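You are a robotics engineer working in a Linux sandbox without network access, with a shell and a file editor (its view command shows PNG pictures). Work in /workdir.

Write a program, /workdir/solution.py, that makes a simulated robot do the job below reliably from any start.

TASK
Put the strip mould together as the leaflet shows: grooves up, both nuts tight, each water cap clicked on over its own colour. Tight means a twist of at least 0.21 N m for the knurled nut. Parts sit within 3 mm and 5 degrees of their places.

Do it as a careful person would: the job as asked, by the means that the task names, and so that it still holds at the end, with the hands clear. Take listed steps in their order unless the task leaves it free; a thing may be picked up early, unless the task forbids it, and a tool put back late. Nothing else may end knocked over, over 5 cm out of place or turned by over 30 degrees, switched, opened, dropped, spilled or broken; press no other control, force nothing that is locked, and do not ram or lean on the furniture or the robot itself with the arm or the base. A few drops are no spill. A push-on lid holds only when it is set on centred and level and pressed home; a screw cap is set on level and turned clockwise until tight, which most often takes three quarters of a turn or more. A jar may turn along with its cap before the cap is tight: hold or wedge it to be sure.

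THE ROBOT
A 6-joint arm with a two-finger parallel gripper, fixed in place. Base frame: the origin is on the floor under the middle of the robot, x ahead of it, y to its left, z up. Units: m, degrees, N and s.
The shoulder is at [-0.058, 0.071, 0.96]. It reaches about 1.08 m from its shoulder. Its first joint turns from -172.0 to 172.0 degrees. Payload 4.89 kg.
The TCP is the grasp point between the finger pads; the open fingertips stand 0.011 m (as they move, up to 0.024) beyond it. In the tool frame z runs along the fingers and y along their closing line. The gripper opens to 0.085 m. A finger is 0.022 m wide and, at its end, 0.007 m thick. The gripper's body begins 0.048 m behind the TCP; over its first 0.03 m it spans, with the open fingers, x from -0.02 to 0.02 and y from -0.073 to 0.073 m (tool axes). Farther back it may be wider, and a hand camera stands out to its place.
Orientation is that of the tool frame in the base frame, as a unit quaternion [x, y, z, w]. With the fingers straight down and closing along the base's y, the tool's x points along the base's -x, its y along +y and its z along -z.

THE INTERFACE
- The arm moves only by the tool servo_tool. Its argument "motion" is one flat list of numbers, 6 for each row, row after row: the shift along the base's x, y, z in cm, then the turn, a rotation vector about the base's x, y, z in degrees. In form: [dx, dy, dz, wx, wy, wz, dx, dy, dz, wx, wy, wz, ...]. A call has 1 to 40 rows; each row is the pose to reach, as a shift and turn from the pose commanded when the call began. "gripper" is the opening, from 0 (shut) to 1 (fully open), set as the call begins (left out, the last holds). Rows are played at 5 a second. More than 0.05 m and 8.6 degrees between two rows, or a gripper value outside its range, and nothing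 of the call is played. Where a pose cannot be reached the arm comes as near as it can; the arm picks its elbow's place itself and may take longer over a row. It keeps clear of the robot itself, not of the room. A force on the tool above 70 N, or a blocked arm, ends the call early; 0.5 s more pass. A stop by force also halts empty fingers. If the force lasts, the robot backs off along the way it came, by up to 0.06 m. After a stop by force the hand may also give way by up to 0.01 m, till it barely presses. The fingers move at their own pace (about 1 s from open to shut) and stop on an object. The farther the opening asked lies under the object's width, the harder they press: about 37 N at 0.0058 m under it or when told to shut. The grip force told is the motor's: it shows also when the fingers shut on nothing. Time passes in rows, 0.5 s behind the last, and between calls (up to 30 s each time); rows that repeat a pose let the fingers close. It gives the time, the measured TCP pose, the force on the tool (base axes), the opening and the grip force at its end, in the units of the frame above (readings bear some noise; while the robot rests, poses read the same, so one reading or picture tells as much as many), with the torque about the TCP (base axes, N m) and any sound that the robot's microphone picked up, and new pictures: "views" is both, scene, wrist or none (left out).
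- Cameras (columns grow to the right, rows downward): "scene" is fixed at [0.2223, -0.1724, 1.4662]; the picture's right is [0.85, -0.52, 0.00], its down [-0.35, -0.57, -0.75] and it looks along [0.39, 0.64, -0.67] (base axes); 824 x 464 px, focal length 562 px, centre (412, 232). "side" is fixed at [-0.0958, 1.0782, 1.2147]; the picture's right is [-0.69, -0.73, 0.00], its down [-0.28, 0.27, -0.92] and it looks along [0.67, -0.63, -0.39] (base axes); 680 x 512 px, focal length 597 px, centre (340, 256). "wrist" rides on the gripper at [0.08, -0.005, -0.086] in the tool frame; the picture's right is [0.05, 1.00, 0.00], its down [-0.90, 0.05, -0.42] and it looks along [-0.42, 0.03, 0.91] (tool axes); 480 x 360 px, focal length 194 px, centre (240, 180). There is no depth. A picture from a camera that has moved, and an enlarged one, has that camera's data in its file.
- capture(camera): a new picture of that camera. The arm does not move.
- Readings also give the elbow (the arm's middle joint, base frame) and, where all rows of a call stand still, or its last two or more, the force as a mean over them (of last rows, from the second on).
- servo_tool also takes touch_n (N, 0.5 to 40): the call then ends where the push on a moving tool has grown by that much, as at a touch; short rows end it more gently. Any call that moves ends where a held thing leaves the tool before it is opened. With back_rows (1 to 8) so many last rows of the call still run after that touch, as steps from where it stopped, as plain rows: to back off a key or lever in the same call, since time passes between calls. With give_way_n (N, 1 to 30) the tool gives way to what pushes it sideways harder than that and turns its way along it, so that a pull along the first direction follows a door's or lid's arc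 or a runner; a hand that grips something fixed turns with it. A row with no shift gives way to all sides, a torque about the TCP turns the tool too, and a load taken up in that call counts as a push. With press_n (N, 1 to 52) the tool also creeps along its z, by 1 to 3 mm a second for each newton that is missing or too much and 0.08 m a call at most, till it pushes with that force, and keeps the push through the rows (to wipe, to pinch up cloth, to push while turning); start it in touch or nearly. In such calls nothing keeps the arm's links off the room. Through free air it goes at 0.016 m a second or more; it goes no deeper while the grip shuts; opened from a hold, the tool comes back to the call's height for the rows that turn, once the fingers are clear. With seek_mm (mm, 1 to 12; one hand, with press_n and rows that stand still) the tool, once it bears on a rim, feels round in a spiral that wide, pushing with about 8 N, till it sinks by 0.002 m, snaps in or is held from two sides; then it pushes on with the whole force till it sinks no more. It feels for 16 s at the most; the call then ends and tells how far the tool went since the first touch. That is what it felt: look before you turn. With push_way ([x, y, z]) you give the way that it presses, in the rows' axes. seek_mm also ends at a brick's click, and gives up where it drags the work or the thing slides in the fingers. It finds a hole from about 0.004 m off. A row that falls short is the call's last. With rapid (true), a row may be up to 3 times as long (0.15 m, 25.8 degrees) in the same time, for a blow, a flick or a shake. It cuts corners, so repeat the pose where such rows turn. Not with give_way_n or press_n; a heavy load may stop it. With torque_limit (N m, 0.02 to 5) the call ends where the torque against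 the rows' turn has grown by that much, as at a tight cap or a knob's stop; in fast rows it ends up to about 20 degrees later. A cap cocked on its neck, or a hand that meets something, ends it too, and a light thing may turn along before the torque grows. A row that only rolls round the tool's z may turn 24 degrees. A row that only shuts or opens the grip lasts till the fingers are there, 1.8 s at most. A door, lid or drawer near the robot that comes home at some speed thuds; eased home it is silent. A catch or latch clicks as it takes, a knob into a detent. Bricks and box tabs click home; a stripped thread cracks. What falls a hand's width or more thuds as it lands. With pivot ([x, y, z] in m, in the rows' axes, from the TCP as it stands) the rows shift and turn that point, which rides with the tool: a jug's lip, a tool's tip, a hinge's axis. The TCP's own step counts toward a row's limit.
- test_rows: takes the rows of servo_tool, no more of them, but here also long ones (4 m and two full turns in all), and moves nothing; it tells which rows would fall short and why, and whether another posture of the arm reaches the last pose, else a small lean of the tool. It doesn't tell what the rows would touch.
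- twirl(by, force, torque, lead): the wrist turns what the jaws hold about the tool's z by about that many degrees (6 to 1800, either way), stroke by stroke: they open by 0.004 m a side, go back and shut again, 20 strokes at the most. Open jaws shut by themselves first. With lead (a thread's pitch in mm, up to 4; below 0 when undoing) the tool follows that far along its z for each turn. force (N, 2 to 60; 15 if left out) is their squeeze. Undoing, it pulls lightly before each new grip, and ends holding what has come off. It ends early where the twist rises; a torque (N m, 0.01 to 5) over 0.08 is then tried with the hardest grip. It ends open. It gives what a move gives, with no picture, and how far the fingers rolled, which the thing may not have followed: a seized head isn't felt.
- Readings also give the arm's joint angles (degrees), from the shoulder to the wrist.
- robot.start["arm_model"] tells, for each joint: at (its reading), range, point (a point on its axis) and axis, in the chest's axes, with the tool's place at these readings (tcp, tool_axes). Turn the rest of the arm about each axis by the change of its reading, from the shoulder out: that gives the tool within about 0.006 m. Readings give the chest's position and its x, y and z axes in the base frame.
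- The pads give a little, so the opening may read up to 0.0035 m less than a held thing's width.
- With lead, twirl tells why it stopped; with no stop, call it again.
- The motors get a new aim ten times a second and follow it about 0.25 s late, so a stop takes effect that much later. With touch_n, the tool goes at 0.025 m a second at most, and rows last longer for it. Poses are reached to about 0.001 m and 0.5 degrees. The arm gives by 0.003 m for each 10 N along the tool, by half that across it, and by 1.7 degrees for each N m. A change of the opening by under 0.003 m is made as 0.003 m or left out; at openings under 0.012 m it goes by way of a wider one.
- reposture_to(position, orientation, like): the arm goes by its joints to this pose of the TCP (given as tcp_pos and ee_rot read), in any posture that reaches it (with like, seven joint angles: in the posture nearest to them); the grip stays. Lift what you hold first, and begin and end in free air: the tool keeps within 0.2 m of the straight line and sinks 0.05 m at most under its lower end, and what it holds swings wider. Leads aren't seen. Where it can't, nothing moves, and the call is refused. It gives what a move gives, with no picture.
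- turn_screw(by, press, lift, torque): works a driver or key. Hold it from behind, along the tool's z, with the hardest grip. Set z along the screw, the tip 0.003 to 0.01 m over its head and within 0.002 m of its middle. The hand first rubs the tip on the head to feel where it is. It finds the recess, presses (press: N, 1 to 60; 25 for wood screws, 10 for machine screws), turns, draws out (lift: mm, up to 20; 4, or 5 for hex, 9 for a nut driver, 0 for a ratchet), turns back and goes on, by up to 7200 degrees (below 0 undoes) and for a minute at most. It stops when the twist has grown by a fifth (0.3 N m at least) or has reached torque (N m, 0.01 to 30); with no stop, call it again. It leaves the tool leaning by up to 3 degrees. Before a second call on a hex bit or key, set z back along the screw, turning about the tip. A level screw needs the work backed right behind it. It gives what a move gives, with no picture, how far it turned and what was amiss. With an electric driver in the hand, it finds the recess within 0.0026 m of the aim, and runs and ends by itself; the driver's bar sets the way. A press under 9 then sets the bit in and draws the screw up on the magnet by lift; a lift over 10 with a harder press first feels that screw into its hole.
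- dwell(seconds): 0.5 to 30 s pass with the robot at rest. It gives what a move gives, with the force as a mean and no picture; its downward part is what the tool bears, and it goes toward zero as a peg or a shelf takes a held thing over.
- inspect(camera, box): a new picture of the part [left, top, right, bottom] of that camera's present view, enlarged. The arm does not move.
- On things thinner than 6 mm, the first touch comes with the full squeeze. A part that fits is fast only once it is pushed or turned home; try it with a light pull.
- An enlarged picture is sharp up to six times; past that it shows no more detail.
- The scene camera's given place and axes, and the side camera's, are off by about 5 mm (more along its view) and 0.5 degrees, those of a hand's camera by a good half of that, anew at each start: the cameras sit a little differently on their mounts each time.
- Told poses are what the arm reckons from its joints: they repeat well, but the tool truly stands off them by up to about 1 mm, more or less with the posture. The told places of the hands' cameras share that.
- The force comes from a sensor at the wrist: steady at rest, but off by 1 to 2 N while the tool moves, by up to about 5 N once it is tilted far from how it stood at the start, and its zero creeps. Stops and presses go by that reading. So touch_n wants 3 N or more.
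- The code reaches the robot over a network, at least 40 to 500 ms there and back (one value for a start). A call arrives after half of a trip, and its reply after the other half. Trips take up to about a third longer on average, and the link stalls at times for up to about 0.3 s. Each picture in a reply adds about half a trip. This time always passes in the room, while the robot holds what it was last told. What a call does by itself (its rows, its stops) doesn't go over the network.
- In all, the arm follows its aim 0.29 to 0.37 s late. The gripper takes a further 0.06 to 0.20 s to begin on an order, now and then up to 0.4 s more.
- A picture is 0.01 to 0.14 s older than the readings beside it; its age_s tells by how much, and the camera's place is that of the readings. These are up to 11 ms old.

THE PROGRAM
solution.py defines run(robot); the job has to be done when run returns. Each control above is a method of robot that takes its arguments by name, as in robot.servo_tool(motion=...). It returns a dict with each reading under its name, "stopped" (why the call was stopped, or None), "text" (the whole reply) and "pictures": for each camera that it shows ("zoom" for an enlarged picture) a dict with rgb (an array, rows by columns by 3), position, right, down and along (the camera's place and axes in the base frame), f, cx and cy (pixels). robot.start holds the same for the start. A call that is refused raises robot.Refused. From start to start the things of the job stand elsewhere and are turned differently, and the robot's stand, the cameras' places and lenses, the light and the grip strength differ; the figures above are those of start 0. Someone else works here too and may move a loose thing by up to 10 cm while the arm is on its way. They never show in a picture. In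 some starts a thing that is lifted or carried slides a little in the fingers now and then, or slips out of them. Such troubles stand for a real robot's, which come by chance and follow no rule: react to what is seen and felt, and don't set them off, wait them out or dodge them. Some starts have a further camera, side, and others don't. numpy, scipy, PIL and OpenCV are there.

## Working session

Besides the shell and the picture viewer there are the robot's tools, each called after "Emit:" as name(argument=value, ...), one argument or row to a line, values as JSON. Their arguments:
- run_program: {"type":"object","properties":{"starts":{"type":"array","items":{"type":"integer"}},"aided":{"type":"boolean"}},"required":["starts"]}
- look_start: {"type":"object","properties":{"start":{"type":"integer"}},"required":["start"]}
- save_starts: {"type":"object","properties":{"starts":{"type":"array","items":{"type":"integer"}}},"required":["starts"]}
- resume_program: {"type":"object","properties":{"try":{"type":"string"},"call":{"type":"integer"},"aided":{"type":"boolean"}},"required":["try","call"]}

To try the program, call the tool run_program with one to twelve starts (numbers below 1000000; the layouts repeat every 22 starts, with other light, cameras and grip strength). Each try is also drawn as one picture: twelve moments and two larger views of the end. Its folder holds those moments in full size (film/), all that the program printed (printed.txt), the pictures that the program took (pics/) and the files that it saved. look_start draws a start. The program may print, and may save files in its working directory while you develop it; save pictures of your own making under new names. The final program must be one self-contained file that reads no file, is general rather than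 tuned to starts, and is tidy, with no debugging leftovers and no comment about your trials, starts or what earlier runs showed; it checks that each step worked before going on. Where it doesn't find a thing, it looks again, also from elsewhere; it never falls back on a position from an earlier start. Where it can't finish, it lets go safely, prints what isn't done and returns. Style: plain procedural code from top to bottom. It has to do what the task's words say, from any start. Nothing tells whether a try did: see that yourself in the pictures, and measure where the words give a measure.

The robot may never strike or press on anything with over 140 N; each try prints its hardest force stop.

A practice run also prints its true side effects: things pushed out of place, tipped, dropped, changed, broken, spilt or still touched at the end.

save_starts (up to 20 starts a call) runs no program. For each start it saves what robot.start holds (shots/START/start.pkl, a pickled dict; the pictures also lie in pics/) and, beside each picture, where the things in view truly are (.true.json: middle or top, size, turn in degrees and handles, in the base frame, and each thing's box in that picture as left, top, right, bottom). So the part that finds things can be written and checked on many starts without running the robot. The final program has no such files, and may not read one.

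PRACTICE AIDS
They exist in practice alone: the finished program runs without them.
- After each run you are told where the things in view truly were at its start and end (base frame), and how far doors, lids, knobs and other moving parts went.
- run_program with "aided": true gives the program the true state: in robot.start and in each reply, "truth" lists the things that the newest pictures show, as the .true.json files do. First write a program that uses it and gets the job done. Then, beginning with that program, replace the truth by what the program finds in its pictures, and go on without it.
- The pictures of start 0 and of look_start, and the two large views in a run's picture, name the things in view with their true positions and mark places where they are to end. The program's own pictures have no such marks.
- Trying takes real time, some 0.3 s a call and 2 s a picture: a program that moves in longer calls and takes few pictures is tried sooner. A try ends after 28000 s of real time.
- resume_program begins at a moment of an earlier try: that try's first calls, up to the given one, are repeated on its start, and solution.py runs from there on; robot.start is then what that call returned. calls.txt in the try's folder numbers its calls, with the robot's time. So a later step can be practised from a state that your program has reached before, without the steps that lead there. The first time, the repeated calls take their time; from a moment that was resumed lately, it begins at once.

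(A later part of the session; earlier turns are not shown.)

```bash
cd /workdir && cat build.sh && wc -l src/* && cat src/10_head.py src/20_shapes.py src/30_arm.py
```

```text
#!/bin/sh
# build.sh [extra dev file]
cd /workdir && (cat src/[1-9]0*.py; echo; echo; cat dev/devhooks.py $1) > solution.py && python3 -m py_compile solution.py
   78 src/10_head.py
  130 src/20_shapes.py
  157 src/30_arm.py
  243 src/40_vision.py
  149 src/50_base.py
  215 src/60_survey.py
   64 src/70_ways.py
  199 src/80_grip.py
  187 src/90_job.py
 1422 total
"""Put the strip mould together.

Lengths are in mm, angles in degrees, forces in N. A pose is a 4 x 4 matrix in the
robot's base frame. Things are located by fitting their edges to the wrist camera's
pictures; every part is looked at before it is gripped, in the hand, and once it is in.
"""
from itertools import combinations, permutations, product
from types import SimpleNamespace

import cv2
import numpy as np
from numpy.linalg import inv, norm
from scipy import ndimage
from scipy.optimize import least_squares
from scipy.spatial import Delaunay, cKDTree
from scipy.spatial.transform import Rotation

S = SimpleNamespace()  # what is known of the robot and the bench


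class Trouble(Exception):
    """A step did not work out."""


# ---------------------------------------------------------------- poses

def pose(x=0.0, y=0.0, z=0.0, yaw=0.0, pitch=0.0, roll=0.0):
    T = np.eye(4)
    T[:3, :3] = Rotation.from_euler("ZYX", [yaw, pitch, roll], degrees=True).as_matrix()
    T[:3, 3] = x, y, z
    return T


def twist(v):
    """The pose for a shift and a rotation vector."""
    T = np.eye(4)
    T[:3, :3] = Rotation.from_rotvec(v[3:6], degrees=True).as_matrix()
    T[:3, 3] = v[:3]
    return T


def change(A, B):
    """Shift and rotation vector, in the outer frame's axes, that lead from pose A to B."""
    turn = Rotation.from_matrix(B[:3, :3] @ A[:3, :3].T).as_rotvec(degrees=True)
    return np.r_[B[:3, 3] - A[:3, 3], turn]


def changed(A, v):
    T = twist(v)
    T[:3, :3] = T[:3, :3] @ A[:3, :3]
    T[:3, 3] += A[:3, 3]
    return T


def raised(T, dz):
    return pose(z=dz) @ T


def apply(T, points):
    return np.asarray(points, float) @ T[:3, :3].T + T[:3, 3]


def unit(v):
    return v / (norm(v, axis=-1, keepdims=True) + 1e-12)


def heading(v):
    return np.degrees(np.arctan2(v[1], v[0]))


def angle_between(a, b):
    return np.degrees(np.arccos(np.clip(unit(np.array(a, float)) @ unit(np.array(b, float)), -1, 1)))


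def wrapped(angle):
    return (angle + 180) % 360 - 180


# ---------------------------------------------------------------- the kit
# A shape is a list of stacks. A stack's levels are (z, radius) or (z, half x, half y).
# The sizes are nominal; the kit's scale is measured at the start.

def solid(*levels, at=(0, 0)):
    return np.array(at, float), np.array(levels, float), True


def hollow(*levels, at=(0, 0)):
    return np.array(at, float), np.array(levels, float), False


NIPPLES = [(x, -55.9) for x in (-110, -55, 55, 110)]
SHAPES = {
    "base": [solid((0, 152, 55), (8, 152, 55), at=(0, -15)),
             solid((8, 146, 36), (19, 146, 36)),
             hollow((8, 19.35, 7.4), (19, 19.35, 7.4))]
    + [hollow((8, 97.35, 8.4), (19, 97.35, 8.4), at=(0, y)) for y in (-19, 19)]
    + [hollow((8, 7.35, 22.4), (19, 7.35, 22.4), at=(x, 0)) for x in (-109, 109)]
    + [hollow((8, 6.3), (19, 6.3), at=(x, 0)) for x in (-130, 130)]
    + [solid((20, 3.7), (56, 3.8), (57, 3), at=(x, 0)) for x in (-62, 62)]
    + [solid((8, 9.4), (18, 9.4), (18, 4.4), (27.6, 4.4), (30, 3), at=at) for at in NIPPLES],
    "runner block": [solid((0.7, 18, 7), (21.4, 18, 7), (22, 17.4, 6.4)), hollow((20, 2, 7), (22, 2, 7))],
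    "cavity insert": [solid((0.5, 97, 8), (21.6, 97, 8), (22, 96.6, 7.6)),
                      hollow((19.6, 92.5, 3.7), (22, 92.5, 3.7))],
    "end stop": [solid((0.5, 22, 7), (21, 22, 7))],
    "guide pillar": [solid((0, 4.8), (1.4, 6), (55.6, 6), (57, 4.8))],
    "top plate": [solid((0.7, 146, 28), (11.2, 146, 28), (12, 145.2, 27.2))]
    + [hollow((0.7, r), (11.3, r), (12, r + 0.7), at=(x, 0))
       for x, r in ((-130, 9.45), (-62, 4.6), (0, 6.35), (62, 4.6), (130, 9.45))],
    "guide bush": [solid((0.8, 8.9), (11, 8.9), (11, 12), (19.6, 12)),
                   hollow((0.8, 6.3), (19.6, 6.3))],
    "sprue bush": [solid((1, 6), (11, 6), (11, 11), (20.3, 11), (22, 9.5)),
                   hollow((17.8, 1.5), (22, 4.2))],
    "locating ring": [solid((0, 20), (8.4, 20)), hollow((0, 11.35), (8.4, 11.35))],
    "knurled nut": [solid((0, 9), (5, 9), (5, 14.7), (14.5, 14.7)),
                    hollow((0, 4.35), (14.5, 4.35))],
    "red cap": [solid((0, 8), (16.5, 8), (18, 6.5)), hollow((0, 4.8), (13, 4.8))],
    "rack": [solid((0, 65, 24), (18, 65, 24))]
    + [hollow((4, 7), (18, 7), at=(x, 0)) for x in (-45, 0, 45)],
}
SHAPES["blue cap"] = SHAPES["red cap"]


def outside(kind, points):
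    """Roughly how far points (in the thing's frame) lie outside it; below zero inside."""
    points = points / S.scale
    gap = np.full(points.shape[:-1], np.inf)
    for at, levels, is_solid in SHAPES[kind]:
        x, y, z = points[..., 0] - at[0], points[..., 1] - at[1], points[..., 2]
        half = [np.interp(z, levels[:, 0], size) for size in levels.T[1:]]
        if len(half) == 1:
            d = np.hypot(x, y) - half[0]
        else:
            d = np.maximum(abs(x) - half[0], abs(y) - half[1])
        d = np.maximum(d, np.maximum(levels[0, 0] - z, z - levels[-1, 0]))
        gap = np.minimum(gap, d) if is_solid else np.maximum(gap, -d)
    return gap * S.scale


def edges(kind, step, eye=None):
    """Points and directions along a thing's edges, and along its outline seen from eye."""
    def count(length):  # the short edges of a long thing are sampled more densely
        return int(max(length, np.sqrt(length * SHAPES[kind][0][1][0, 1] * 1.5)) / step)

    points, ways = [], []
    for at, levels, is_solid in SHAPES[kind]:
        lines = []
        if levels.shape[1] == 2:
            for z, r in levels:
                a = np.linspace(0, 2 * np.pi, max(6, count(2 * np.pi * r)), endpoint=False)
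                points.append(np.c_[at[0] + r * np.cos(a), at[1] + r * np.sin(a), 0 * a + z])
                ways.append(np.c_[-np.sin(a), np.cos(a), 0 * a])
            if is_solid and eye is not None:
                z, r = levels.T
                to_eye = eye[:2] / S.scale - at
                spread = np.arccos(np.minimum(1, r / (norm(to_eye) + 1e-9)))
                for a in np.radians(heading(to_eye)) + np.array([spread, -spread]):
                    q = np.c_[at[0] + r * np.cos(a), at[1] + r * np.sin(a), z]
                    lines += [(q[i], q[i + 1]) for i in range(len(z) - 1) if z[i + 1] - z[i] > 3]
        else:
            q = np.array([[[at[0] + i * a, at[1] + j * b, z]
                           for i, j in ((1, 1), (-1, 1), (-1, -1), (1, -1))] for z, a, b in levels])
            lines += [(ring[k], ring[k - 1]) for ring in q for k in range(4)]
            lines += [(q[0, k], q[-1, k]) for k in range(4)]
        for a, b in lines:
            n = count(norm(b - a))
            points.append(a + (b - a) * ((np.arange(n) + 0.5) / max(n, 1))[:, None])
            ways.append(np.tile(unit(b - a), (n, 1)))
    return np.vstack(points) * S.scale, np.vstack(ways)


def corners(kind):
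    """The corners of the box round a thing, in its own frame."""
    points = edges(kind, 2)[0]
    return np.array(list(product(*zip(points.min(0), points.max(0)))))


def middle(kind):
    return corners(kind).mean(0)


def extent(kind):
    return np.ptp(corners(kind), axis=0)


def is_round(kind, T=np.eye(4)):
    """Whether the thing, lying so, looks the same from all sides."""
    return SHAPES[kind][0][1].shape[1] == 2 and abs(T[2, 2]) > 0.99


def resting(kind, T):
    """The thing turned as in T, standing on the plane z = 0 with its middle over the origin."""
    turn = pose(*-T[:3, 3]) @ T
    foot = 0 if T[2, 2] > 0.99 else apply(turn, edges(kind, 2)[0])[:, 2].min()
    return pose(*-apply(turn, middle(kind))[:2], -foot) @ turn


def scenery(without=None):
    return [(thing.kind, thing.pose) for thing in S.things if thing is not without]


def add_thing(kind, T):
    S.things.append(SimpleNamespace(kind=kind, pose=T, fitted=kind == "base"))


def things(kind):
    return [thing for thing in S.things if thing.kind == kind]


# ---------------------------------------------------------------- the arm

def read_arm(start):
    """Link lengths of the arm, from its model."""
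    model = start["arm_model"]
    point = (np.array(model["point"]) + start["chest position"]) * 1000
    axis = np.array(model["axis"])
    tcp = (np.array(model["tcp"]) + start["chest position"]) * 1000
    S.shoulder = np.r_[point[0, :2], point[1, 2]]
    S.upper_arm = norm(np.cross(point[3] - point[1], axis[1]))
    S.forearm = norm(np.cross(point[4] - point[3], axis[1]))
    S.wrist_side = (point[5] - point[0]) @ axis[1]
    S.wrist_ahead = abs((point[6] - point[5]) @ axis[5])
    S.tool_length = abs((tcp - point[5]) @ axis[6])


def wrist(position, way):
    """For a tool at position pointing along way: the wrist's centre, its side and forward axes."""
    centre = position - S.tool_length * way
    out = (centre - S.shoulder)[:2]
    turn = np.arctan2(out[1], out[0]) - np.arcsin(min(1, S.wrist_side / norm(out)))
    side = np.array([-np.sin(turn), np.cos(turn), 0])
    return centre, side, unit(np.cross(way, side))


def roll_of(T):
    """The last joint's angle; zero with the camera on the robot's side."""
    ahead = wrist(T[:3, 3], T[:3, 2])[2]
    return np.degrees(np.arctan2(ahead @ T[:3, 1], -ahead @ T[:3, 0]))


def tool_pose(position, way, roll):
    T = np.eye(4)
    back = -wrist(position, way)[2]
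    T[:3] = np.c_[back, np.cross(way, back), way, position]
    return T @ pose(yaw=roll)


def hand_down(position, yaw, lean=0.0):
    """Fingers down, the camera behind them as seen along yaw, the tips leaning ahead."""
    return pose(*position, yaw=yaw, pitch=180 - lean)


def forearm_end(T):
    centre, side, ahead = wrist(T[:3, 3], T[:3, 2])
    return centre - S.wrist_ahead * ahead - S.wrist_side * side


def slack(T):
    """How much of the arm's length is to spare at this pose; below zero it is out of reach."""
    if abs(roll_of(T)) > 172:
        return -100.0
    span = norm(forearm_end(T) - S.shoulder)
    return min(S.upper_arm + S.forearm - 3 - span, span - 170)


def tip_length(width):
    """How far the fingertips stand beyond the TCP; the fingers swing on 57.5 mm links."""
    return np.sqrt(57.5 ** 2 - (width / 2 - 5.5) ** 2) - 33.3


def hand_balls(width):
    """The gripper and its camera as balls (x, y, z, radius) in the tool frame."""
    y, tip = width / 2, tip_length(width)
    finger = [(x, y + 3.7, tip - back, 3.7)
              for x in (-7.6, -2.5, 2.5, 7.6) for back in np.linspace(3.7, 36, 8)]
    finger += [(x, y + 7, tip - back, 6) for x in (-3, 3) for back in (24, 33)]
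    finger += [(x, side, z, 11) for x in (-8, 8) for side, z in (
        (y + 12, tip - 48), (y + 21, tip - 55), (y / 2 + 38, tip - 72), (y / 4 + 46, -70),
        (y / 4 + 46, -88), (y / 2 + 12, -48), (y / 4 + 14, -64), (34, -88))]
    finger = np.array(finger)
    body = [(x, y, -60, 12) for x in (-8, 8) for y in (-12, 0, 12)]
    body += [(0, 0, -98, 38), (0, 0, -135, 42), (0, 0, -170, 42), (0, 0, -205, 42),
             (-42, 0, -118, 27), (*apply(S.mount, [0, 0, -17]), 25), (52, 0, -120, 14)]
    return np.vstack([finger, finger * [1, -1, 1, 1], body])


def robot_balls(T, width):
    """The hand, wrist and forearm as balls in the base frame."""
    hand = hand_balls(width)
    centre, side, ahead = wrist(T[:3, 3], T[:3, 2])
    end = forearm_end(T)
    span = min(norm(end - S.shoulder), S.upper_arm + S.forearm)
    along = (span ** 2 + S.upper_arm ** 2 - S.forearm ** 2) / (2 * span)
    out = unit(end - S.shoulder)
    elbow = (S.shoulder + along * out
             + np.sqrt(max(0, S.upper_arm ** 2 - along ** 2)) * np.cross(out, side))
    chain = [centre, centre - (S.wrist_ahead + 15) * ahead, end - 20 * side, elbow]
    links = np.vstack([np.linspace(a, b, 6) for a, b in zip(chain, chain[1:])])
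    return np.vstack([np.c_[apply(T, hand[:, :3]), hand[:, 3]],
                      np.c_[links, np.full(len(links), 46)]])


def note(reply):
    """Take over the readings of a reply."""
    S.reply = reply
    S.hand = pose(*np.array(reply["tcp_pos"]) * 1000)
    S.hand[:3, :3] = Rotation.from_quat(reply["ee_rot"]).as_matrix()
    S.width = reply["width"] * 1000
    S.force = np.array(reply.get("mean force", reply["wrist_force"]))
    S.clicked |= any(row.startswith("heard") and ("snap" in row or "click" in row)
                     for row in reply["text"].splitlines())


def play(poses, width=None, **options):
    """Move through the poses, one a row. True if the arm got through them all.

    Rows count from the commanded pose, which the robot does not tell; S.aim keeps track of it.
    """
    if width is not None:
        options["gripper"] = float(np.clip(width / 85, 0, 1))
    for first in range(0, len(poses), 40):
        batch = poses[first:first + 40]
        rows = np.array([change(S.aim, T) for T in batch])
        note(S.robot.servo_tool(motion=(rows / [10, 10, 10, 1, 1, 1]).ravel().tolist(), **options))
        dev_move(batch, options)  #dev
        if "on the row's line" in S.reply["text"] and "touch_n" in options:
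            way = rows[-1, :3]
            S.aim = changed(S.aim, rows[-1] * (change(S.aim, S.hand)[:3] @ way) / (way @ way + 1e-9))
            return False
        if S.reply["stopped"] or "out of reach" in S.reply["text"]:
            S.aim, S.steady = S.hand.copy(), 0
            return False
        S.aim = batch[-1].copy()
        if norm(S.force) < 8 and "touch_n" not in options:
            off = change(S.aim, S.hand)
            S.steady = 1 if norm(off[:3]) > 3 or norm(off[3:]) > 2 else min(S.steady + 1, 20)
            S.aim = changed(S.aim, off / S.steady)
    return True


def line(A, B, step):
    """Poses from A to B in rows of at most step."""
    v = change(A, B)
    n = int(max(1, np.ceil(norm(v[:3]) / step), np.ceil(norm(v[3:]) / 7)))
    return [changed(A, v * (i + 1) / n) for i in range(n)]


def slide(goal, step=25, rest=0, **options):
    """Go straight to goal and stay for so many rows."""
    return play(line(S.aim, goal, step) + [goal] * rest, **options)


def swing(A, B):
    """Rows from A to B that keep the last joint within its range."""
    rolls = roll_of(A), roll_of(B)
    n = max(1, int(norm(change(A, B)[:3]) / 40))
    while True:
        poses = [tool_pose((1 - t) * A[:3, 3] + t * B[:3, 3], unit((1 - t) * A[:3, 2] + t * B[:3, 2]),
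                           (1 - t) * rolls[0] + t * rolls[1]) for t in np.arange(1, n + 1) / n]
        steps = np.array([change(a, b) for a, b in zip([A] + poses, poses)])
        excess = max(norm(steps[:, :3], axis=1).max() / 40, norm(steps[:, 3:], axis=1).max() / 8)
        if excess <= 1:
            return poses
        n = int(n * excess) + 1
```

```bash
cd /workdir && cat src/40_vision.py src/50_base.py
```

```text
# ---------------------------------------------------------------- pictures

def as_view(picture, on_hand):
    camera = pose(*np.array(picture["position"]) * 1000)
    axes = np.c_[picture["right"], picture["down"], picture["along"]]
    camera[:3, :3] = Rotation.from_matrix(axes).as_matrix()
    return SimpleNamespace(rgb=picture["rgb"], told=camera, f=picture["f"],
                           centre=np.array([picture["cx"], picture["cy"]]) - 0.5,
                           hand=S.hand if on_hand else None, width=S.width)


def camera_of(view):
    return view.told if view.hand is None else view.told @ S.camera_error


def project(view, points):
    q = apply(inv(camera_of(view)), points)
    return view.centre + view.f * q[..., :2] / np.maximum(q[..., 2:], 1e-3)


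def rays(view, pixels):
    flat = (np.asarray(pixels, float) - view.centre) / view.f
    return np.concatenate([flat, np.ones_like(flat[..., :1])], -1) @ camera_of(view)[:3, :3].T


def pixels_per_mm(view, point):
    return view.f / max(apply(inv(camera_of(view)), point)[2], 30)


def in_picture(view, pixels, margin=3):
    return ((pixels > margin) & (pixels < np.array(view.rgb.shape[1::-1]) - 1 - margin)).all(-1)


def sample(image, pixels):
    """Interpolated values of an image at an array of pixels."""
    flat = pixels.reshape(-1, 2).astype(np.float32)
    padded = np.resize(flat, (-(-len(flat) // 1000), 1000, 2))
    values = cv2.remap(image, padded, None, cv2.INTER_LINEAR, borderMode=cv2.BORDER_REPLICATE)
    return values.reshape(-1, *image.shape[2:])[:len(flat)].reshape(*pixels.shape[:-1], *image.shape[2:])


def joined(tiles, axis):
    """Pictures set side by side, their exposures matched along the seams."""
    whole = tiles[0].astype(np.float32)
    for tile in tiles[1:]:
        gain = np.median((whole.take([-2, -1], axis).sum((axis, 2)) + 6)
                         / (tile.take([0, 1], axis).sum((axis, 2)) + 6))
        whole = np.concatenate([whole, tile * np.float32(gain)], axis)
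    return whole


def mosaic(camera, zoom, low, high):
    """One enlarged picture, put together from as many tiles as cover the box low..high."""
    size = np.array(S.robot.start["pictures"][camera]["rgb"].shape[1::-1])
    tile = (size / zoom).astype(int)
    low, high = np.clip(low, 0, size), np.clip(high, 0, size)
    count = np.clip(np.ceil((high - low) / tile), 1, int(zoom)).astype(int)
    origin = np.clip((low + high - count * tile) // 2, 0, size - count * tile).astype(int)
    tiles = [[S.robot.inspect(camera=camera, box=np.r_[origin + tile * (i, j),
                                                       origin + tile * (i + 1, j + 1)].tolist())
              ["pictures"]["zoom"] for i in range(count[0])] for j in range(count[1])]
    view = as_view(tiles[0][0], camera == "wrist")
    rows = [joined([tile["rgb"] for tile in row], 1) for row in tiles]
    view.rgb = joined(rows, 0).round().clip(0, 255).astype(np.uint8)
    dev_view(view)  #dev
    return view


def look(points, tiles=1):
    """The sharpest wrist picture of these points that takes no more than so many tiles."""
    S.lens.told = S.hand @ S.mount
    size = np.array(S.lens.rgb.shape[1::-1])
    pixels = np.clip(project(S.lens, points), 0, size)
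    low, high = pixels.min(0) - 3, pixels.max(0) + 3
    for zoom in (6, 5, 4, 3, 2, 1.5, 1):
        count = np.ceil(np.minimum(high - low, size) * zoom / size)
        if count.prod() <= tiles and count.max() <= zoom:
            return mosaic("wrist", zoom, low, high)


def hidden(view, points):
    """Which points the gripper or the leaflet hides."""
    eye = camera_of(view)[:3, 3]
    covered = np.zeros(len(points), bool)
    if view.hand is not None:
        balls = hand_balls(view.width)[:-2]
        centres = apply(view.hand, balls[:, :3]) - eye
        along = unit(points - eye) @ centres.T
        nearest = np.clip(along, 0, norm(points - eye, axis=1)[:, None])
        covered |= ((centres ** 2).sum(1) - 2 * along * nearest + nearest ** 2 < (balls[:, 3] + 1) ** 2).any(1)
    for leaflet in things("leaflet"):
        a, b = apply(inv(leaflet.pose), eye), apply(inv(leaflet.pose), points)
        crossing = a + (b - a) * (a[2] + 1) / (a[2] - b[:, 2:] + 1e-9)
        covered |= (a[2] * b[:, 2] < 0) & (outside("leaflet", crossing) < 8)
    return covered


def visible_edges(kind, T, view, others=(), step=1.0):
    """The thing's edge points and directions (own frame) that show in the view."""
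    eye = camera_of(view)[:3, 3]
    points, ways = edges(kind, step, apply(inv(T), eye))
    world = apply(T, points)
    keep = in_picture(view, project(view, world)) & (outside(kind, points) < 0.1)
    keep &= ~hidden(view, world)
    for other, place in [(kind, T), *others]:
        if keep.any() and norm(place[:3, 3] - world[keep], axis=1).min() < 260:
            sight = (world[keep, None] + unit(eye - world[keep])[:, None]
                     * np.geomspace(0.4, 90, 30)[:, None])
            keep[keep] = outside(other, apply(inv(place), sight)).min(1) > -0.08
    return points[keep], ways[keep]


def edge_normals(view, points, ways):
    pixels = project(view, points)
    tangents = unit(project(view, points + 0.1 * ways) - pixels)
    return pixels, tangents[..., ::-1] * [1, -1]


def edges_across(view, pixels, normals, reach):
    """Where the picture has edges along each normal (in pixels), and how clear they are."""
    if not hasattr(view, "smooth"):
        view.smooth = cv2.GaussianBlur(view.rgb.astype(np.float32), (0, 0), 0.6)
    across = np.arange(-reach - 2, reach + 3)
    grid = (pixels[:, None, None] + normals[:, None, None] * across[:, None, None]
            + (normals[:, ::-1] * [1, -1])[:, None, None] * np.arange(-2, 3)[:, None])
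    profile = sample(view.smooth, grid).mean(2)
    slope = norm(profile[:, 2:] - profile[:, :-2], axis=2)
    before, here, after = slope[:, :-2], slope[:, 1:-1], slope[:, 2:]
    peak = (here > before) & (here >= after)
    peak &= here > 0.3 * ndimage.maximum_filter1d(here, 7, axis=1)
    offset = across[2:-2] + peak * 0.5 * (before - after) / np.minimum(before - 2 * here + after, -1e-6)
    return offset, peak * here ** 2 / (here ** 2 + 8 ** 2)


def fit(kind, T, views, freedom, others=(), blur=2.0, axes=np.eye(3)):
    """Refine a thing's pose so that its edges lie on those in the views.

    freedom: how far it may shift along and turn about the given axes (0 holds it).
    Returns the pose and the share of its edges that are borne out.
    """
    freedom = np.array(freedom, float)
    free = np.flatnonzero(freedom)
    pivot = pose(*apply(T, middle(kind)))
    pivot[:3, :3] = axes
    local = inv(pivot) @ T
    step = np.clip(extent(kind).max() / 150, 0.7, 2.0)
    x, score, seen = np.zeros(6), 0.0, []
    blurs = [b for b in (4, 2, 1, 0.5, 0.25) if b <= blur] + [0.15]
    for round_, spread in enumerate(blurs):
        T = pivot @ twist(x) @ local
        if round_ in (0, len(blurs) - 2):
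            seen = [(view, *visible_edges(kind, T, view, others, step)) for view in views]
            seen = [entry for entry in seen if len(entry[1]) >= 12]
        if not seen:
            return T, 0.0
        terms = []
        for view, points, ways in seen:
            world = apply(T, points)
            sigma = max(0.7, spread * pixels_per_mm(view, world.mean(0)))
            pixels, normals = edge_normals(view, world, ways @ T[:3, :3].T)
            moves = [project(view, apply(pivot @ twist(x + 0.01 * np.eye(6)[i]) @ local, points))
                     for i in free]
            slopes = ((np.array(moves) - pixels) * normals).sum(2).T / 0.01
            terms.append((*edges_across(view, pixels, normals, int(2.5 * sigma) + 3), slopes, sigma))
        dx = np.zeros(len(free))
        for _ in range(8):
            A = np.diag(1 / freedom[free] ** 2)
            b = -A @ (x[free] + dx)
            support = []
            for offset, clearness, slopes, sigma in terms:
                miss = offset - (slopes @ dx)[:, None]
                pull = clearness * np.exp(-0.5 * (miss / sigma) ** 2)
                total = pull.sum(1)
                weight = total / (total + 0.3) / sigma ** 2
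                A += slopes.T @ (slopes * weight[:, None])
                b += slopes.T @ (weight * (pull * miss).sum(1) / (total + 1e-9))
                support.append(pull.max(1))
            dx += np.linalg.solve(A, b)
        x[free] += dx
        score = np.concatenate(support).mean()
    return pivot @ twist(x) @ local, score


def edge_field(view, low, high, shrink):
    """Edge directions (as doubled angles, length up to 1) in a box of the picture."""
    crop = view.rgb[low[1]:high[1], low[0]:high[0]].astype(np.float32)
    crop = 100 * np.log(cv2.GaussianBlur(crop, (0, 0), max(0.8, 0.25 * shrink)) + 20)
    gx, gy = cv2.Sobel(crop, -1, 1, 0) / 4, cv2.Sobel(crop, -1, 0, 1) / 4
    xx, xy, yy = (gx * gx).sum(2), (gx * gy).sum(2), (gy * gy).sum(2)
    field = np.dstack([xx - yy, 2 * xy]) / (xx + yy + 6 ** 2)[..., None]
    return cv2.GaussianBlur(field, (0, 0), max(0.5, 0.5 * shrink))


def search(kind, guesses, views, reach, step, others=(), plane=np.eye(3)[:2]):
    """The best match among the guesses, each shifted in a plane by up to reach, and its score."""
    ticks = np.arange(-round(reach / step), round(reach / step) + 1) * step
    shifts = np.array(list(product(ticks, ticks))) @ plane
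    spacing = np.clip(extent(kind).max() / 40, 2, 8)
    sums, counts = np.zeros((len(guesses), len(shifts))), np.full((len(guesses), 1), 10.0)
    for view in views:
        around = np.vstack([apply(T, corners(kind)) for T in guesses])
        around = project(view, around[:, None] + shifts[[0, len(ticks) - 1, -len(ticks), -1]])
        size = view.rgb.shape[1::-1]
        low = np.clip(around.min((0, 1)) - 8, 0, size).astype(int)
        high = np.clip(around.max((0, 1)) + 8, 0, size).astype(int)
        if (high - low).min() < 8:
            continue
        field = edge_field(view, low, high, step * pixels_per_mm(view, guesses[0][:3, 3]))
        field[[0, -1]] = field[:, [0, -1]] = 0
        for i, T in enumerate(guesses):
            points, ways = visible_edges(kind, T, view, others, spacing)
            if len(points):
                world = apply(T, points)
                nx, ny = edge_normals(view, world, ways @ T[:3, :3].T)[1].T
                found = sample(field, project(view, world + shifts[:, None]) - low)
                sums[i] += (found * np.c_[nx * nx - ny * ny, 2 * nx * ny]).sum((1, 2))
                counts[i] += len(points)
    i, j = np.unravel_index(np.argmax(sums / counts), sums.shape)
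    return pose(*shifts[j]) @ guesses[i], (sums / counts)[i, j]


def hues(rgb, grey):
    """Log ratios of red to green and of green to blue; grey is the picture's neutral tint."""
    r, g, b = np.moveaxis(np.log((rgb + 8.0) / grey), -1, 0)
    return r - g, g - b


def colour_masks(rgb, grey):
    """Which pixels have which of the kit's colours."""
    warm, yellow = hues(rgb, grey)
    return {"red": (warm > 0.4) & (yellow < 0.45 * warm),
            "blue": (warm + yellow < -0.45) & (yellow < -0.2),
            "copper": (warm > 0.28) & (yellow > 0.45 * warm) & (yellow < 2.2 * warm),
            "brass": (yellow > 0.35) & (yellow > 1.7 * warm),
            "wood": (warm > 0.1) & (yellow > 0.2),
            "plain": (abs(warm) < 0.28) & (abs(yellow) < 0.35)}


def tint(view):
    grey = np.median(view.rgb[:view.rgb.shape[0] * 2 // 3:4, ::4].reshape(-1, 3), axis=0) + 8.0
    return np.sqrt(grey / grey.mean())


# ---------------------------------------------------------------- finding the mould

def spot_base(view):
    """The mould's pose in one picture, guessed from its red collars and proved by its edges."""
    warm, yellow = hues(cv2.GaussianBlur(view.rgb, (0, 0), 0.8), tint(view))
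    red = ((warm > 0.3) & (yellow < 0.6 * warm)).astype(np.uint8)
    red = cv2.morphologyEx(red, cv2.MORPH_CLOSE, np.ones((3, 3)))
    boxes = cv2.connectedComponentsWithStats(red)[2][1:]
    boxes = sorted((box for box in boxes if box[4] >= 12), key=lambda box: -box[4])[:30]
    eye = camera_of(view)[:3, 3]
    blue = [(x, y, 8) for x in (-140, -83, -33, 33, 83, 140) for y in (-63, -52)]
    blue += [(x, y, 16) for x in (-85, -35, 35, 85) for y in (-19, 19)]
    grey = [(x, y, 20) for x in (-138, -124, 124, 138) for y in (-22, 22)]
    grey += [(-38, 0, 20), (38, 0, 20), (-12, -54, 8), (12, -54, 8)]
    blueness = -(warm + yellow).astype(np.float32)
    guesses = []
    for one, two in permutations(boxes, 2):
        a, b = rays(view, [box[:2] + box[2:4] / 2 - 0.5 for box in (one, two)])
        if max(a[2], b[2]) > -0.1:
            continue
        a, b = a / -a[2], b / -b[2]
        for (x1, y), (x2, _) in combinations(NIPPLES, 2):
            collar = eye + a * S.scale * (x2 - x1) / (norm(b - a) + 1e-9)
            if 12 < max(one[2:4]) / pixels_per_mm(view, collar) < 34:
                T = pose(*collar, yaw=heading(b - a)) @ pose(*-S.scale * np.array([x1, y, 15]))
                on_blue, on_grey = (sample(blueness, project(view, apply(T, S.scale * np.array(p))))
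                                    for p in (blue, grey))
                guesses.append((np.clip(on_blue[:, None] - on_grey, -0.3, 0.3).mean(), T))
    best, best_score = None, 0.42
    for contrast, T in sorted(guesses, key=lambda guess: -guess[0])[:3]:
        if contrast > 0.19:
            T, score = fit("base", T, [view], [30, 30, 30, 0, 0, 5], blur=4)
            dev('spot', contrast, score, T[:3, 3].round())  #dev
            if score > best_score:
                best, best_score = T, score
    return best


def within_reach(T, spare=10):
    """The pose, drawn toward the robot until the arm reaches it with so much to spare."""
    inward = np.r_[unit((S.shoulder - T[:3, 3])[:2]), 0]
    for _ in range(60):
        if slack(T) > spare:
            break
        near = norm(forearm_end(T) - S.shoulder) < 400
        T = pose(*inward * (-10 if near else 10)) @ T
    return T


def find_base():
    """Sight the mould from two places; where the sight lines meet tells its size."""
    size = S.robot.start["pictures"]["scene"]["rgb"].shape[1::-1]
    height = S.hand[2, 3] + 60
    view = mosaic("scene", 2, (0, 0), size)
    first = spot_base(view)
    for bearing in (20, -20, 55, -55):
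        if first is None:
            T = hand_down(apply(pose(*S.shoulder[:2], height, yaw=bearing), [430, 0, 0]), bearing, 10)
            slide(raised(S.aim, height - S.aim[2, 3]))
            play(swing(S.aim, T) + [T])
            view = mosaic("wrist", 2, (0, 0), S.lens.rgb.shape[1::-1])
            first = spot_base(view)
    if first is None:
        raise Trouble("the mould is not to be seen")
    first_eye = camera_of(view)[:3, 3]
    for aside in (0, 150, -150):
        T = first @ hand_down([aside, -110, max(270, S.aim[2, 3] - first[2, 3])], 90)
        T = within_reach(T)
        slide(raised(S.aim, T[2, 3] - S.aim[2, 3]), width=85)
        play(swing(S.aim, T) + [T])
        view = mosaic("wrist", 2, (0, 0), S.lens.rgb.shape[1::-1])
        second, eye = spot_base(view), camera_of(view)[:3, 3]
        if second is not None and norm(eye - first_eye) > 100:
            apart = (second[:3, 3] - eye) - (first[:3, 3] - first_eye)
            S.scale = (first_eye - eye) @ apart / (apart @ apart)
            S.base = pose(*eye + S.scale * (second[:3, 3] - eye), yaw=heading(second[:, 0]))
            dev('base', S.scale, S.base[:3, 3], heading(S.base[:, 0]))  #dev
            return
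    raise Trouble("the mould is not to be seen from the hand")


def adjust(sightings, touched=None):
    """The mould's pose and size and the camera's seat that explain all the sightings."""
    marks = np.array([(x, y, z) for x in (-130, -45, 45, 130) for y, z in ((-56, 18), (25, 19))])

    def take(x):
        S.base, S.scale, S.camera_error = pose(*x[:3], yaw=x[3]), x[4], twist(x[5:])

    def misses(x):
        take(x)
        terms = [x[5:] / [30, 30, 30, 4, 4, 4]]
        for view, in_camera in sightings:
            seen = apply(in_camera, marks)
            pixels = view.centre + view.f * seen[:, :2] / seen[:, 2:]
            miss = project(view, apply(S.base, marks * S.scale)) - pixels
            terms.append((miss * seen[:, 2:] / view.f)[in_picture(view, pixels)].ravel())
        if touched is not None:
            terms.append([10 * (x[2] + 20 * S.scale - touched)])
        return np.concatenate(terms)

    start = np.r_[S.base[:3, 3], heading(S.base[:, 0]), S.scale, change(np.eye(4), S.camera_error)]
    result = least_squares(misses, start, loss="soft_l1", f_scale=0.3, x_scale="jac")
    take(result.x)
    dev('adjust', result.x.round(3), 'rms', np.sqrt((result.fun[6:] ** 2).mean()).round(3))  #dev


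def calibrate():
    """Look at the mould from several sides and touch it, to learn how the camera sits."""
    sightings = []
    for x, y, z, yaw in ((0, -40, 200, 90), (0, -45, 110, 90), (0, -55, 125, 35),
                         (0, -55, 125, 145), (-70, -60, 130, 100), (70, -60, 130, 80)):
        T = within_reach(S.base @ hand_down([x, y, z], yaw))
        play(swing(S.aim, T) + [T] * 2)
        view = look(apply(S.base, corners("base")), tiles=4)
        guess = search("base", [S.base], [view], 10, 1.5)[0]
        T, score = fit("base", guess, [view], [10, 10, 20, 1, 1, 2], blur=4)
        dev('calib', round(score, 2), change(S.base, T).round(2))  #dev
        if score > 0.4:
            in_camera = inv(camera_of(view)) @ T
            in_camera[:3, 3] /= S.scale
            sightings.append((view, in_camera))
        if len(sightings) >= 2:
            adjust(sightings)
    if len(sightings) < 4:
        raise Trouble("the mould is not seen clearly enough")
    on_land = S.base @ hand_down(np.array([38, 0, 20]) * S.scale + [0, 0, tip_length(0)], 90)
    slide(raised(on_land, 70), width=0, rest=3)
    slide(raised(on_land, 14))
    if slide(raised(on_land, -14), step=2, touch_n=4):
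        raise Trouble("the mould is not felt where it is seen")
    slide(raised(S.aim, -1.2), rest=2)
    adjust(sightings, S.hand[2, 3] - tip_length(0))
    S.table, S.bench = S.base[2, 3], S.base @ pose(-40)
    add_thing("base", S.base)
    slide(raised(on_land, 70))


def begin(robot):
    S.__dict__.clear()
    S.robot, S.things, S.skins, S.held = robot, [], {}, None
    S.clicked, S.steady, S.surveys, S.ground = False, 1, 0, []
    note(robot.start)
    read_arm(robot.start)
    S.aim = S.hand.copy()
    S.scale, S.camera_error = 1.0, np.eye(4)
    S.lens = as_view(robot.start["pictures"]["wrist"], True)
    S.mount = inv(S.hand) @ S.lens.told
```

```bash
cd /workdir && cat src/60_survey.py src/70_ways.py
```

```text
# ---------------------------------------------------------------- finding the parts

CELL = 2.0  # of the bench map
COLOUR = {"top plate": "light", "rack": "wood", "cavity insert": "copper",
          "red cap": "red", "blue cap": "blue", "guide bush": "brass", "runner block": "brass",
          "locating ring": "plain", "knurled nut": "plain", "end stop": "plain",
          "sprue bush": "plain", "guide pillar": "plain"}
KIT = {"top plate": 1, "cavity insert": 2, "rack": 1, "red cap": 2, "blue cap": 2, "guide bush": 2,
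       "runner block": 1, "locating ring": 1, "knurled nut": 2, "sprue bush": 1, "end stop": 2,
       "guide pillar": 2}


def cells(shape=(400, 610)):
    """Offsets from the middle of a map with so many cells, at the height where it cuts things."""
    y, x = (np.indices(shape) - (np.array(shape)[:, None, None] - 1) / 2) * CELL
    return np.dstack([x, y, 0 * x + 7])


def bench_maps(views):
    """For each colour, and for bare bench: in what share of the views each cell shows it."""
    grid = apply(S.bench, cells())
    sums, total = {}, 1e-9
    for view in views:
        pixels = project(view, grid)
        covered = hidden(view, grid[::4, ::4].reshape(-1, 3)).reshape(grid[::4, ::4, 0].shape)
        covered = cv2.resize(cv2.dilate(covered.astype(np.uint8), None), grid.shape[1::-1]) > 0
        seen = in_picture(view, pixels) & ~covered
        weight = seen / norm(grid - camera_of(view)[:3, 3], axis=2) ** 2 * 1e5
        rgb = sample(cv2.GaussianBlur(view.rgb, (0, 0), 0.8), pixels).astype(np.float32)
        middle_of_bench = seen & (norm((cells()[..., :2] - (0, -80)) / (2, 1), axis=2) < 220)
        if middle_of_bench.sum() < 500:
            continue
        plain = np.median(rgb[middle_of_bench], axis=0) + 8
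        tone = np.log((rgb + 8) / plain)
        for tolerance in (0.3, 0.16, 0.12):
            bare = (abs(tone.mean(2)) < tolerance) & (np.ptp(tone, axis=2) < 0.1) & seen
            spread = cv2.blur(np.dstack([tone * bare[..., None], bare]), (41, 41))
            tone -= spread[..., :3] / (spread[..., 3:] + 0.02)
        masks = colour_masks(rgb, np.sqrt(plain / plain.mean()))
        masks = {name: mask & ~bare for name, mask in masks.items()}
        masks.update(bare=bare, light=masks["plain"] & (tone.mean(2) > -0.1))
        for name, mask in masks.items():
            sums[name] = sums.get(name, 0) + weight * mask
        total = total + weight
    return {name: (value / total).astype(np.float32) for name, value in sums.items()}


def footprint(kind, T, shape, margin=0.0):
    """The cells of a map of that shape which the thing covers; T is from the map's middle."""
    outline = apply(T, edges(kind, 3)[0])[:, :2] / CELL + (np.array(shape[::-1]) - 1) / 2
    mask = np.zeros(shape, np.uint8)
    cv2.fillConvexPoly(mask, cv2.convexHull((outline * 16).astype(np.int32)), 1, shift=4)
    return ndimage.distance_transform_edt(mask == 0) * CELL <= margin


def prospects(kind, rest, colour_map, allowed):
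    """The poses where the map looks most like the thing in this resting position."""
    size = norm(np.ptp(apply(rest, corners(kind)), axis=0)[:2])
    shape = (int(size / CELL / 2) * 2 + 15,) * 2
    yaws = [0] if is_round(kind, rest) else np.arange(-90, 90, np.clip(600 / size, 3, 15))
    matches = []
    for yaw in yaws:
        inner, near, outer = (footprint(kind, pose(yaw=yaw) @ rest, shape, margin) for margin in (1, 5, 11))
        rim = outer & ~near
        matches.append(cv2.filter2D(colour_map ** 1.5, -1, inner / inner.sum() - rim / rim.sum()))
    apart = np.zeros_like(allowed)
    for level in (0.3, 0.5, 0.7, 0.9):
        _, patches, boxes, _ = cv2.connectedComponentsWithStats((colour_map > level).astype(np.uint8))
        apart |= ((boxes[:, 2:4].max(1) < size + 100) & (boxes[:, 4] > 0.2 * inner.sum()))[patches]
    best = np.max(matches, axis=0) * allowed * ndimage.binary_dilation(apart, iterations=8)
    best_yaw, found = np.argmax(matches, axis=0), []
    while len(found) < 30 and best.max() > 0.15:
        i, j = np.unravel_index(best.argmax(), best.shape)
        T = pose(*cells()[i, j, :2], yaw=yaws[best_yaw[i, j]]) @ rest
        found.append((best[i, j], S.bench @ T))
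        best[footprint(kind, T, best.shape, 8)] = 0
    return found


def nearest_views(views, point, count):
    seeing = [view for view in views if in_picture(view, project(view, point), 10)
              and not hidden(view, point[None])[0]]
    return sorted(seeing, key=lambda view: norm(camera_of(view)[:3, 3] - point))[:count]


def turned(kind, T, swing_of_ends, count):
    """Guesses at a pose, turned a little either way."""
    most = 0 if is_round(kind, T) else min(60, np.degrees(2 * swing_of_ends / extent(kind).max()))
    pivot = pose(*apply(T, middle(kind)))
    return [pivot @ pose(yaw=turn) @ inv(pivot) @ T for turn in np.unique(np.linspace(-most, most, count))]


def discover(kind, count, views, maps, rests):
    """Poses of up to count things of a kind that lie on the bench and are not yet known."""
    allowed = np.ones(maps["bare"].shape, bool)
    for other, T in scenery():
        allowed &= ~footprint(other, inv(S.bench) @ T, allowed.shape, 3)
    rough, rated, found = [], [], []
    for rest in rests:
        for match, T in prospects(kind, rest, maps[COLOUR[kind]] * allowed, allowed):
            near = nearest_views(views, apply(T, middle(kind)), 4)
            T, score = search(kind, turned(kind, T, 18, 11), near[:3], 7.5, 1.5)
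            rough.append((score + 0.1 * match, match, T, near))
    for r, match, T, near in sorted(rough, key=lambda entry: -entry[0])[:count + 6]:
        T = search(kind, turned(kind, T, 3, 7), near, 2, 1)[0]
        T, score = fit(kind, T, near, [3, 3, 0, 0, 0, 0 if is_round(kind, T) else 5], scenery(), 1)
        dev(kind, match, score, (inv(S.bench) @ T)[:2, 3].round(), r)  #dev
        rated.append((score + 0.3 * match, score, T))
    for _, score, T in sorted(rated, key=lambda entry: -entry[0]):
        apart = all(outside(kind, apply(inv(U) @ T, middle(kind))) > 6 for U in found)
        if apart and score > (0.33 if T[2, 2] > 0.99 else 0.42):
            found.append(T)
    return found[:count]


def read_map(image, points):
    return sample(image, apply(inv(S.bench), points)[..., :2] / CELL + (np.array(image.shape[::-1]) - 1) / 2)


def find_leaflet(light):
    """The leaflet leans back from its bright lower edge, behind the mould."""
    def brightness(T, x, y):
        return read_map(light, apply(T, np.c_[x, 0 * x + y, 0 * x]))

    x = np.arange(-150, 151, 10)
    T = max((S.base @ pose(0, y, 6, yaw) for y in range(45, 220, 2) for yaw in range(-30, 31)),
            key=lambda T: (brightness(T, x, 4) + brightness(T, x, 12) - 2 * brightness(T, x, -4)).sum())
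    x = np.arange(-400, 400)
    runs = ndimage.label(ndimage.binary_closing(brightness(T, x, 7) > 0.5, iterations=8))[0]
    edge = x[runs == np.bincount(runs[250:550]).argmax()]
    half = np.clip(np.ptp(edge) / 2, 190, 250) / S.scale
    SHAPES["leaflet"] = [solid((-4, half, 0.75 * half), (0, half, 0.75 * half), at=(0, 0.75 * half))]
    add_thing("leaflet", T @ pose(edge.mean(), roll=65))


def survey():
    """Look the bench over from above, each time from somewhat other places."""
    spread, ahead = [(1, 0), (1.25, 35), (0.8, -35)][S.surveys % 3]
    S.surveys += 1
    views = []
    if S.surveys > 1:
        travel(within_reach(raised(before_leaflet(S.aim), S.table + 200 - S.aim[2, 3])))
    slide(within_reach(raised(S.aim, S.table + 280 - S.aim[2, 3])), width=85)
    for x, y in ((330, 30), (330, -170), (110, -170), (-110, -170), (-330, -170), (-330, 30), (0, -30)):
        T = within_reach(S.bench @ hand_down([40 + x * spread, y + ahead, 280], 90))
        play(swing(S.aim, T) + [T])
        views.append(mosaic("wrist", 3, (0, 0), S.lens.rgb.shape[1::-1]))
    return views


def move_base(T):
    """Take T as the mould's pose; what is fitted to it goes along."""
    for thing in S.things:
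        if thing.fitted:
            thing.pose = T @ inv(S.base) @ thing.pose
    S.base = T


def follow_base(views):
    """Make sure where the mould stands."""
    views = nearest_views(views, S.base[:3, 3], 3)
    on_it = [(thing.kind, inv(S.base) @ thing.pose) for thing in S.things[1:] if thing.fitted]
    for most, reach, step in ((1, 4, 1), (40, 130, 5)):
        guesses = [S.base @ pose(yaw=yaw) for yaw in np.linspace(-most, most, most + 3)]
        T = search("base", guesses, views, reach, step)[0]
        T = search("base", turned("base", T, 4, 7), views, 5, 1)[0]
        T, score = fit("base", T, views, [3, 3, 0, 0, 0, 2], [(kind, T @ U) for kind, U in on_it], 1)
        dev('follow base', score, change(S.base, T))  #dev
        if score > 0.35:
            return move_base(T)
    raise Trouble("the mould is not found again")


def find_pillars(views):
    for rack in things("rack"):
        rated = []
        for x in (-45, 0, 45):
            T = rack.pose @ pose(x * S.scale, 0, 4 * S.scale)
            near = nearest_views(views, T[:3, 3], 4)
            T = search("guide pillar", [T], near, 3, 1, scenery())[0]
            rated.append(fit("guide pillar", T, near, [3, 3, 0, 0, 0, 0], scenery(), 1))
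        dev('pillars', [round(float(r[1]), 2) for r in rated])  #dev
        for T, score in sorted(rated, key=lambda entry: -entry[1])[:lacking("guide pillar")]:
            if score > 0.33:
                add_thing("guide pillar", T)


def lacking(kind):
    return KIT[kind] - len(things(kind))


def take_stock(views):
    """Find the mould, the leaflet, the loose parts and whatever else lies about."""
    S.things = [thing for thing in S.things if thing.fitted]
    follow_base(views)
    find_leaflet(bench_maps(views)["light"])
    maps = bench_maps(views)
    for rolls in ([0], [90, -90, 180]):
        for kind in filter(lacking, KIT):
            if kind == "guide pillar" and rolls == [0]:
                find_pillars(views)
            rests = [resting(kind, pose(roll=roll)) for roll in rolls]
            for T in discover(kind, lacking(kind), views, maps, rests) if lacking(kind) else ():
                add_thing(kind, T)
    known = np.zeros(maps["bare"].shape, bool)
    for kind, T in scenery():
        known |= footprint(kind, inv(S.bench) @ T, known.shape, 45 if kind == "leaflet" else 12)
    rest = ndimage.binary_opening((maps["bare"] < 0.15) & ~known, iterations=2)
    _, patches, boxes, _ = cv2.connectedComponentsWithStats(rest.astype(np.uint8))
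    small = (boxes[:, 2:4].max(1) * CELL < 250)[patches] & ndimage.binary_erosion(rest)
    S.clutter = np.vstack([apply(raised(S.bench, z), cells()[small]) for z in (-3, 5, 13)])
    S.ground += [thing.pose[:2, 3] for thing in S.things]
    dev('STOCK lacking', {kind: lacking(kind) for kind in KIT if lacking(kind)}, [(t.kind, round(t.pose[2, 2], 1)) for t in S.things[2:] if t.pose[2, 2] < 0.99 and t.kind != 'leaflet'])  #dev


# ---------------------------------------------------------------- keeping clear

def surface(kind):
    """Points all over a thing's skin, in its own frame."""
    if kind not in S.skins:
        box, step = corners(kind), 8 if kind == "leaflet" else 2.5
        axes = [np.linspace(a, b, int((b - a) / step) + 2) for a, b in zip(box[0], box[-1])]
        grid = np.stack(np.meshgrid(*axes), -1).reshape(-1, 3)
        gap = outside(kind, grid)
        S.skins[kind] = np.vstack([grid[(gap < 0.01) & (gap > -step)], edges(kind, step)[0]])
    return S.skins[kind]


def obstacles(without=None):
    return cKDTree(np.vstack([S.clutter] + [apply(T, surface(kind)) for kind, T in scenery(without)]))


def clearance(poses, width, tree, load=()):
    """The least gap between the robot, with the points of its load, and all else."""
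    balls = [robot_balls(T, width) for T in poses]
    balls += [np.c_[apply(T, load), np.zeros(len(load))] for T in poses if len(load)]
    balls = np.vstack(balls)
    nearest = tree.query(balls[:, :3], distance_upper_bound=70)[0]
    return (np.minimum(nearest, balls[:, 2] - S.table + 6) - balls[:, 3]).min()


def before_leaflet(T):
    """The pose, drawn forward to where the hand turns clear of the leaflet."""
    card = things("leaflet")[0].pose
    back = np.cross([0, 0, 1], card[:3, 0])
    return pose(*-back * max(0, (T[:3, 3] - card[:3, 3]) @ back + 150)) @ T


def travel(goal, width=None):
    """Go to goal by the lowest way on which the robot and its load keep clear."""
    tree = obstacles(S.held)
    load = apply(S.grip, edges(S.held.kind, 6)[0]) if S.held else ()
    opening = max(S.width, width or 0)

    def is_clear(rows, gap):
        rows = [T for A, B in zip(rows, rows[1:]) for T in line(A, B, 14)]
        return min(map(slack, rows)) > -1 and clearance(rows, opening, tree, load) > gap

    gaps = [min(6, clearance([T], opening, tree, load)) - 2 for T in (S.aim, goal)]
    lowest = S.table + 110
    if S.held:
        lowest = S.table + 27 + max(T[2, 3] - apply(T, load)[:, 2].min() for T in (S.aim, goal))
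    lowest = max(S.aim[2, 3], goal[2, 3], lowest)
    for rise in (0, 10, 20, 30, 45, 60, 80, 120):
        up, over = (within_reach(raised(T, lowest + rise - T[2, 3]), 0) for T in (S.aim, goal))
        if not (is_clear([S.aim, up], gaps[0]) and is_clear([goal, over], gaps[1])):
            continue
        for stops in ([], [before_leaflet(up)], [before_leaflet(over)],
                      [before_leaflet(up), before_leaflet(over)]):
            stops = [up] + stops + [over]
            rows = [up] + [T for A, B in zip(stops, stops[1:]) for T in swing(A, B)]
            if is_clear(rows, 10):
                dev('travel rise', rise, 'stops', len(stops))  #dev
                if not play(line(S.aim, up, 20) + rows + line(over, goal, 20) + [goal], width):
                    raise Trouble("the arm was stopped on its way")
                return
    raise Trouble("there is no clear way")
```

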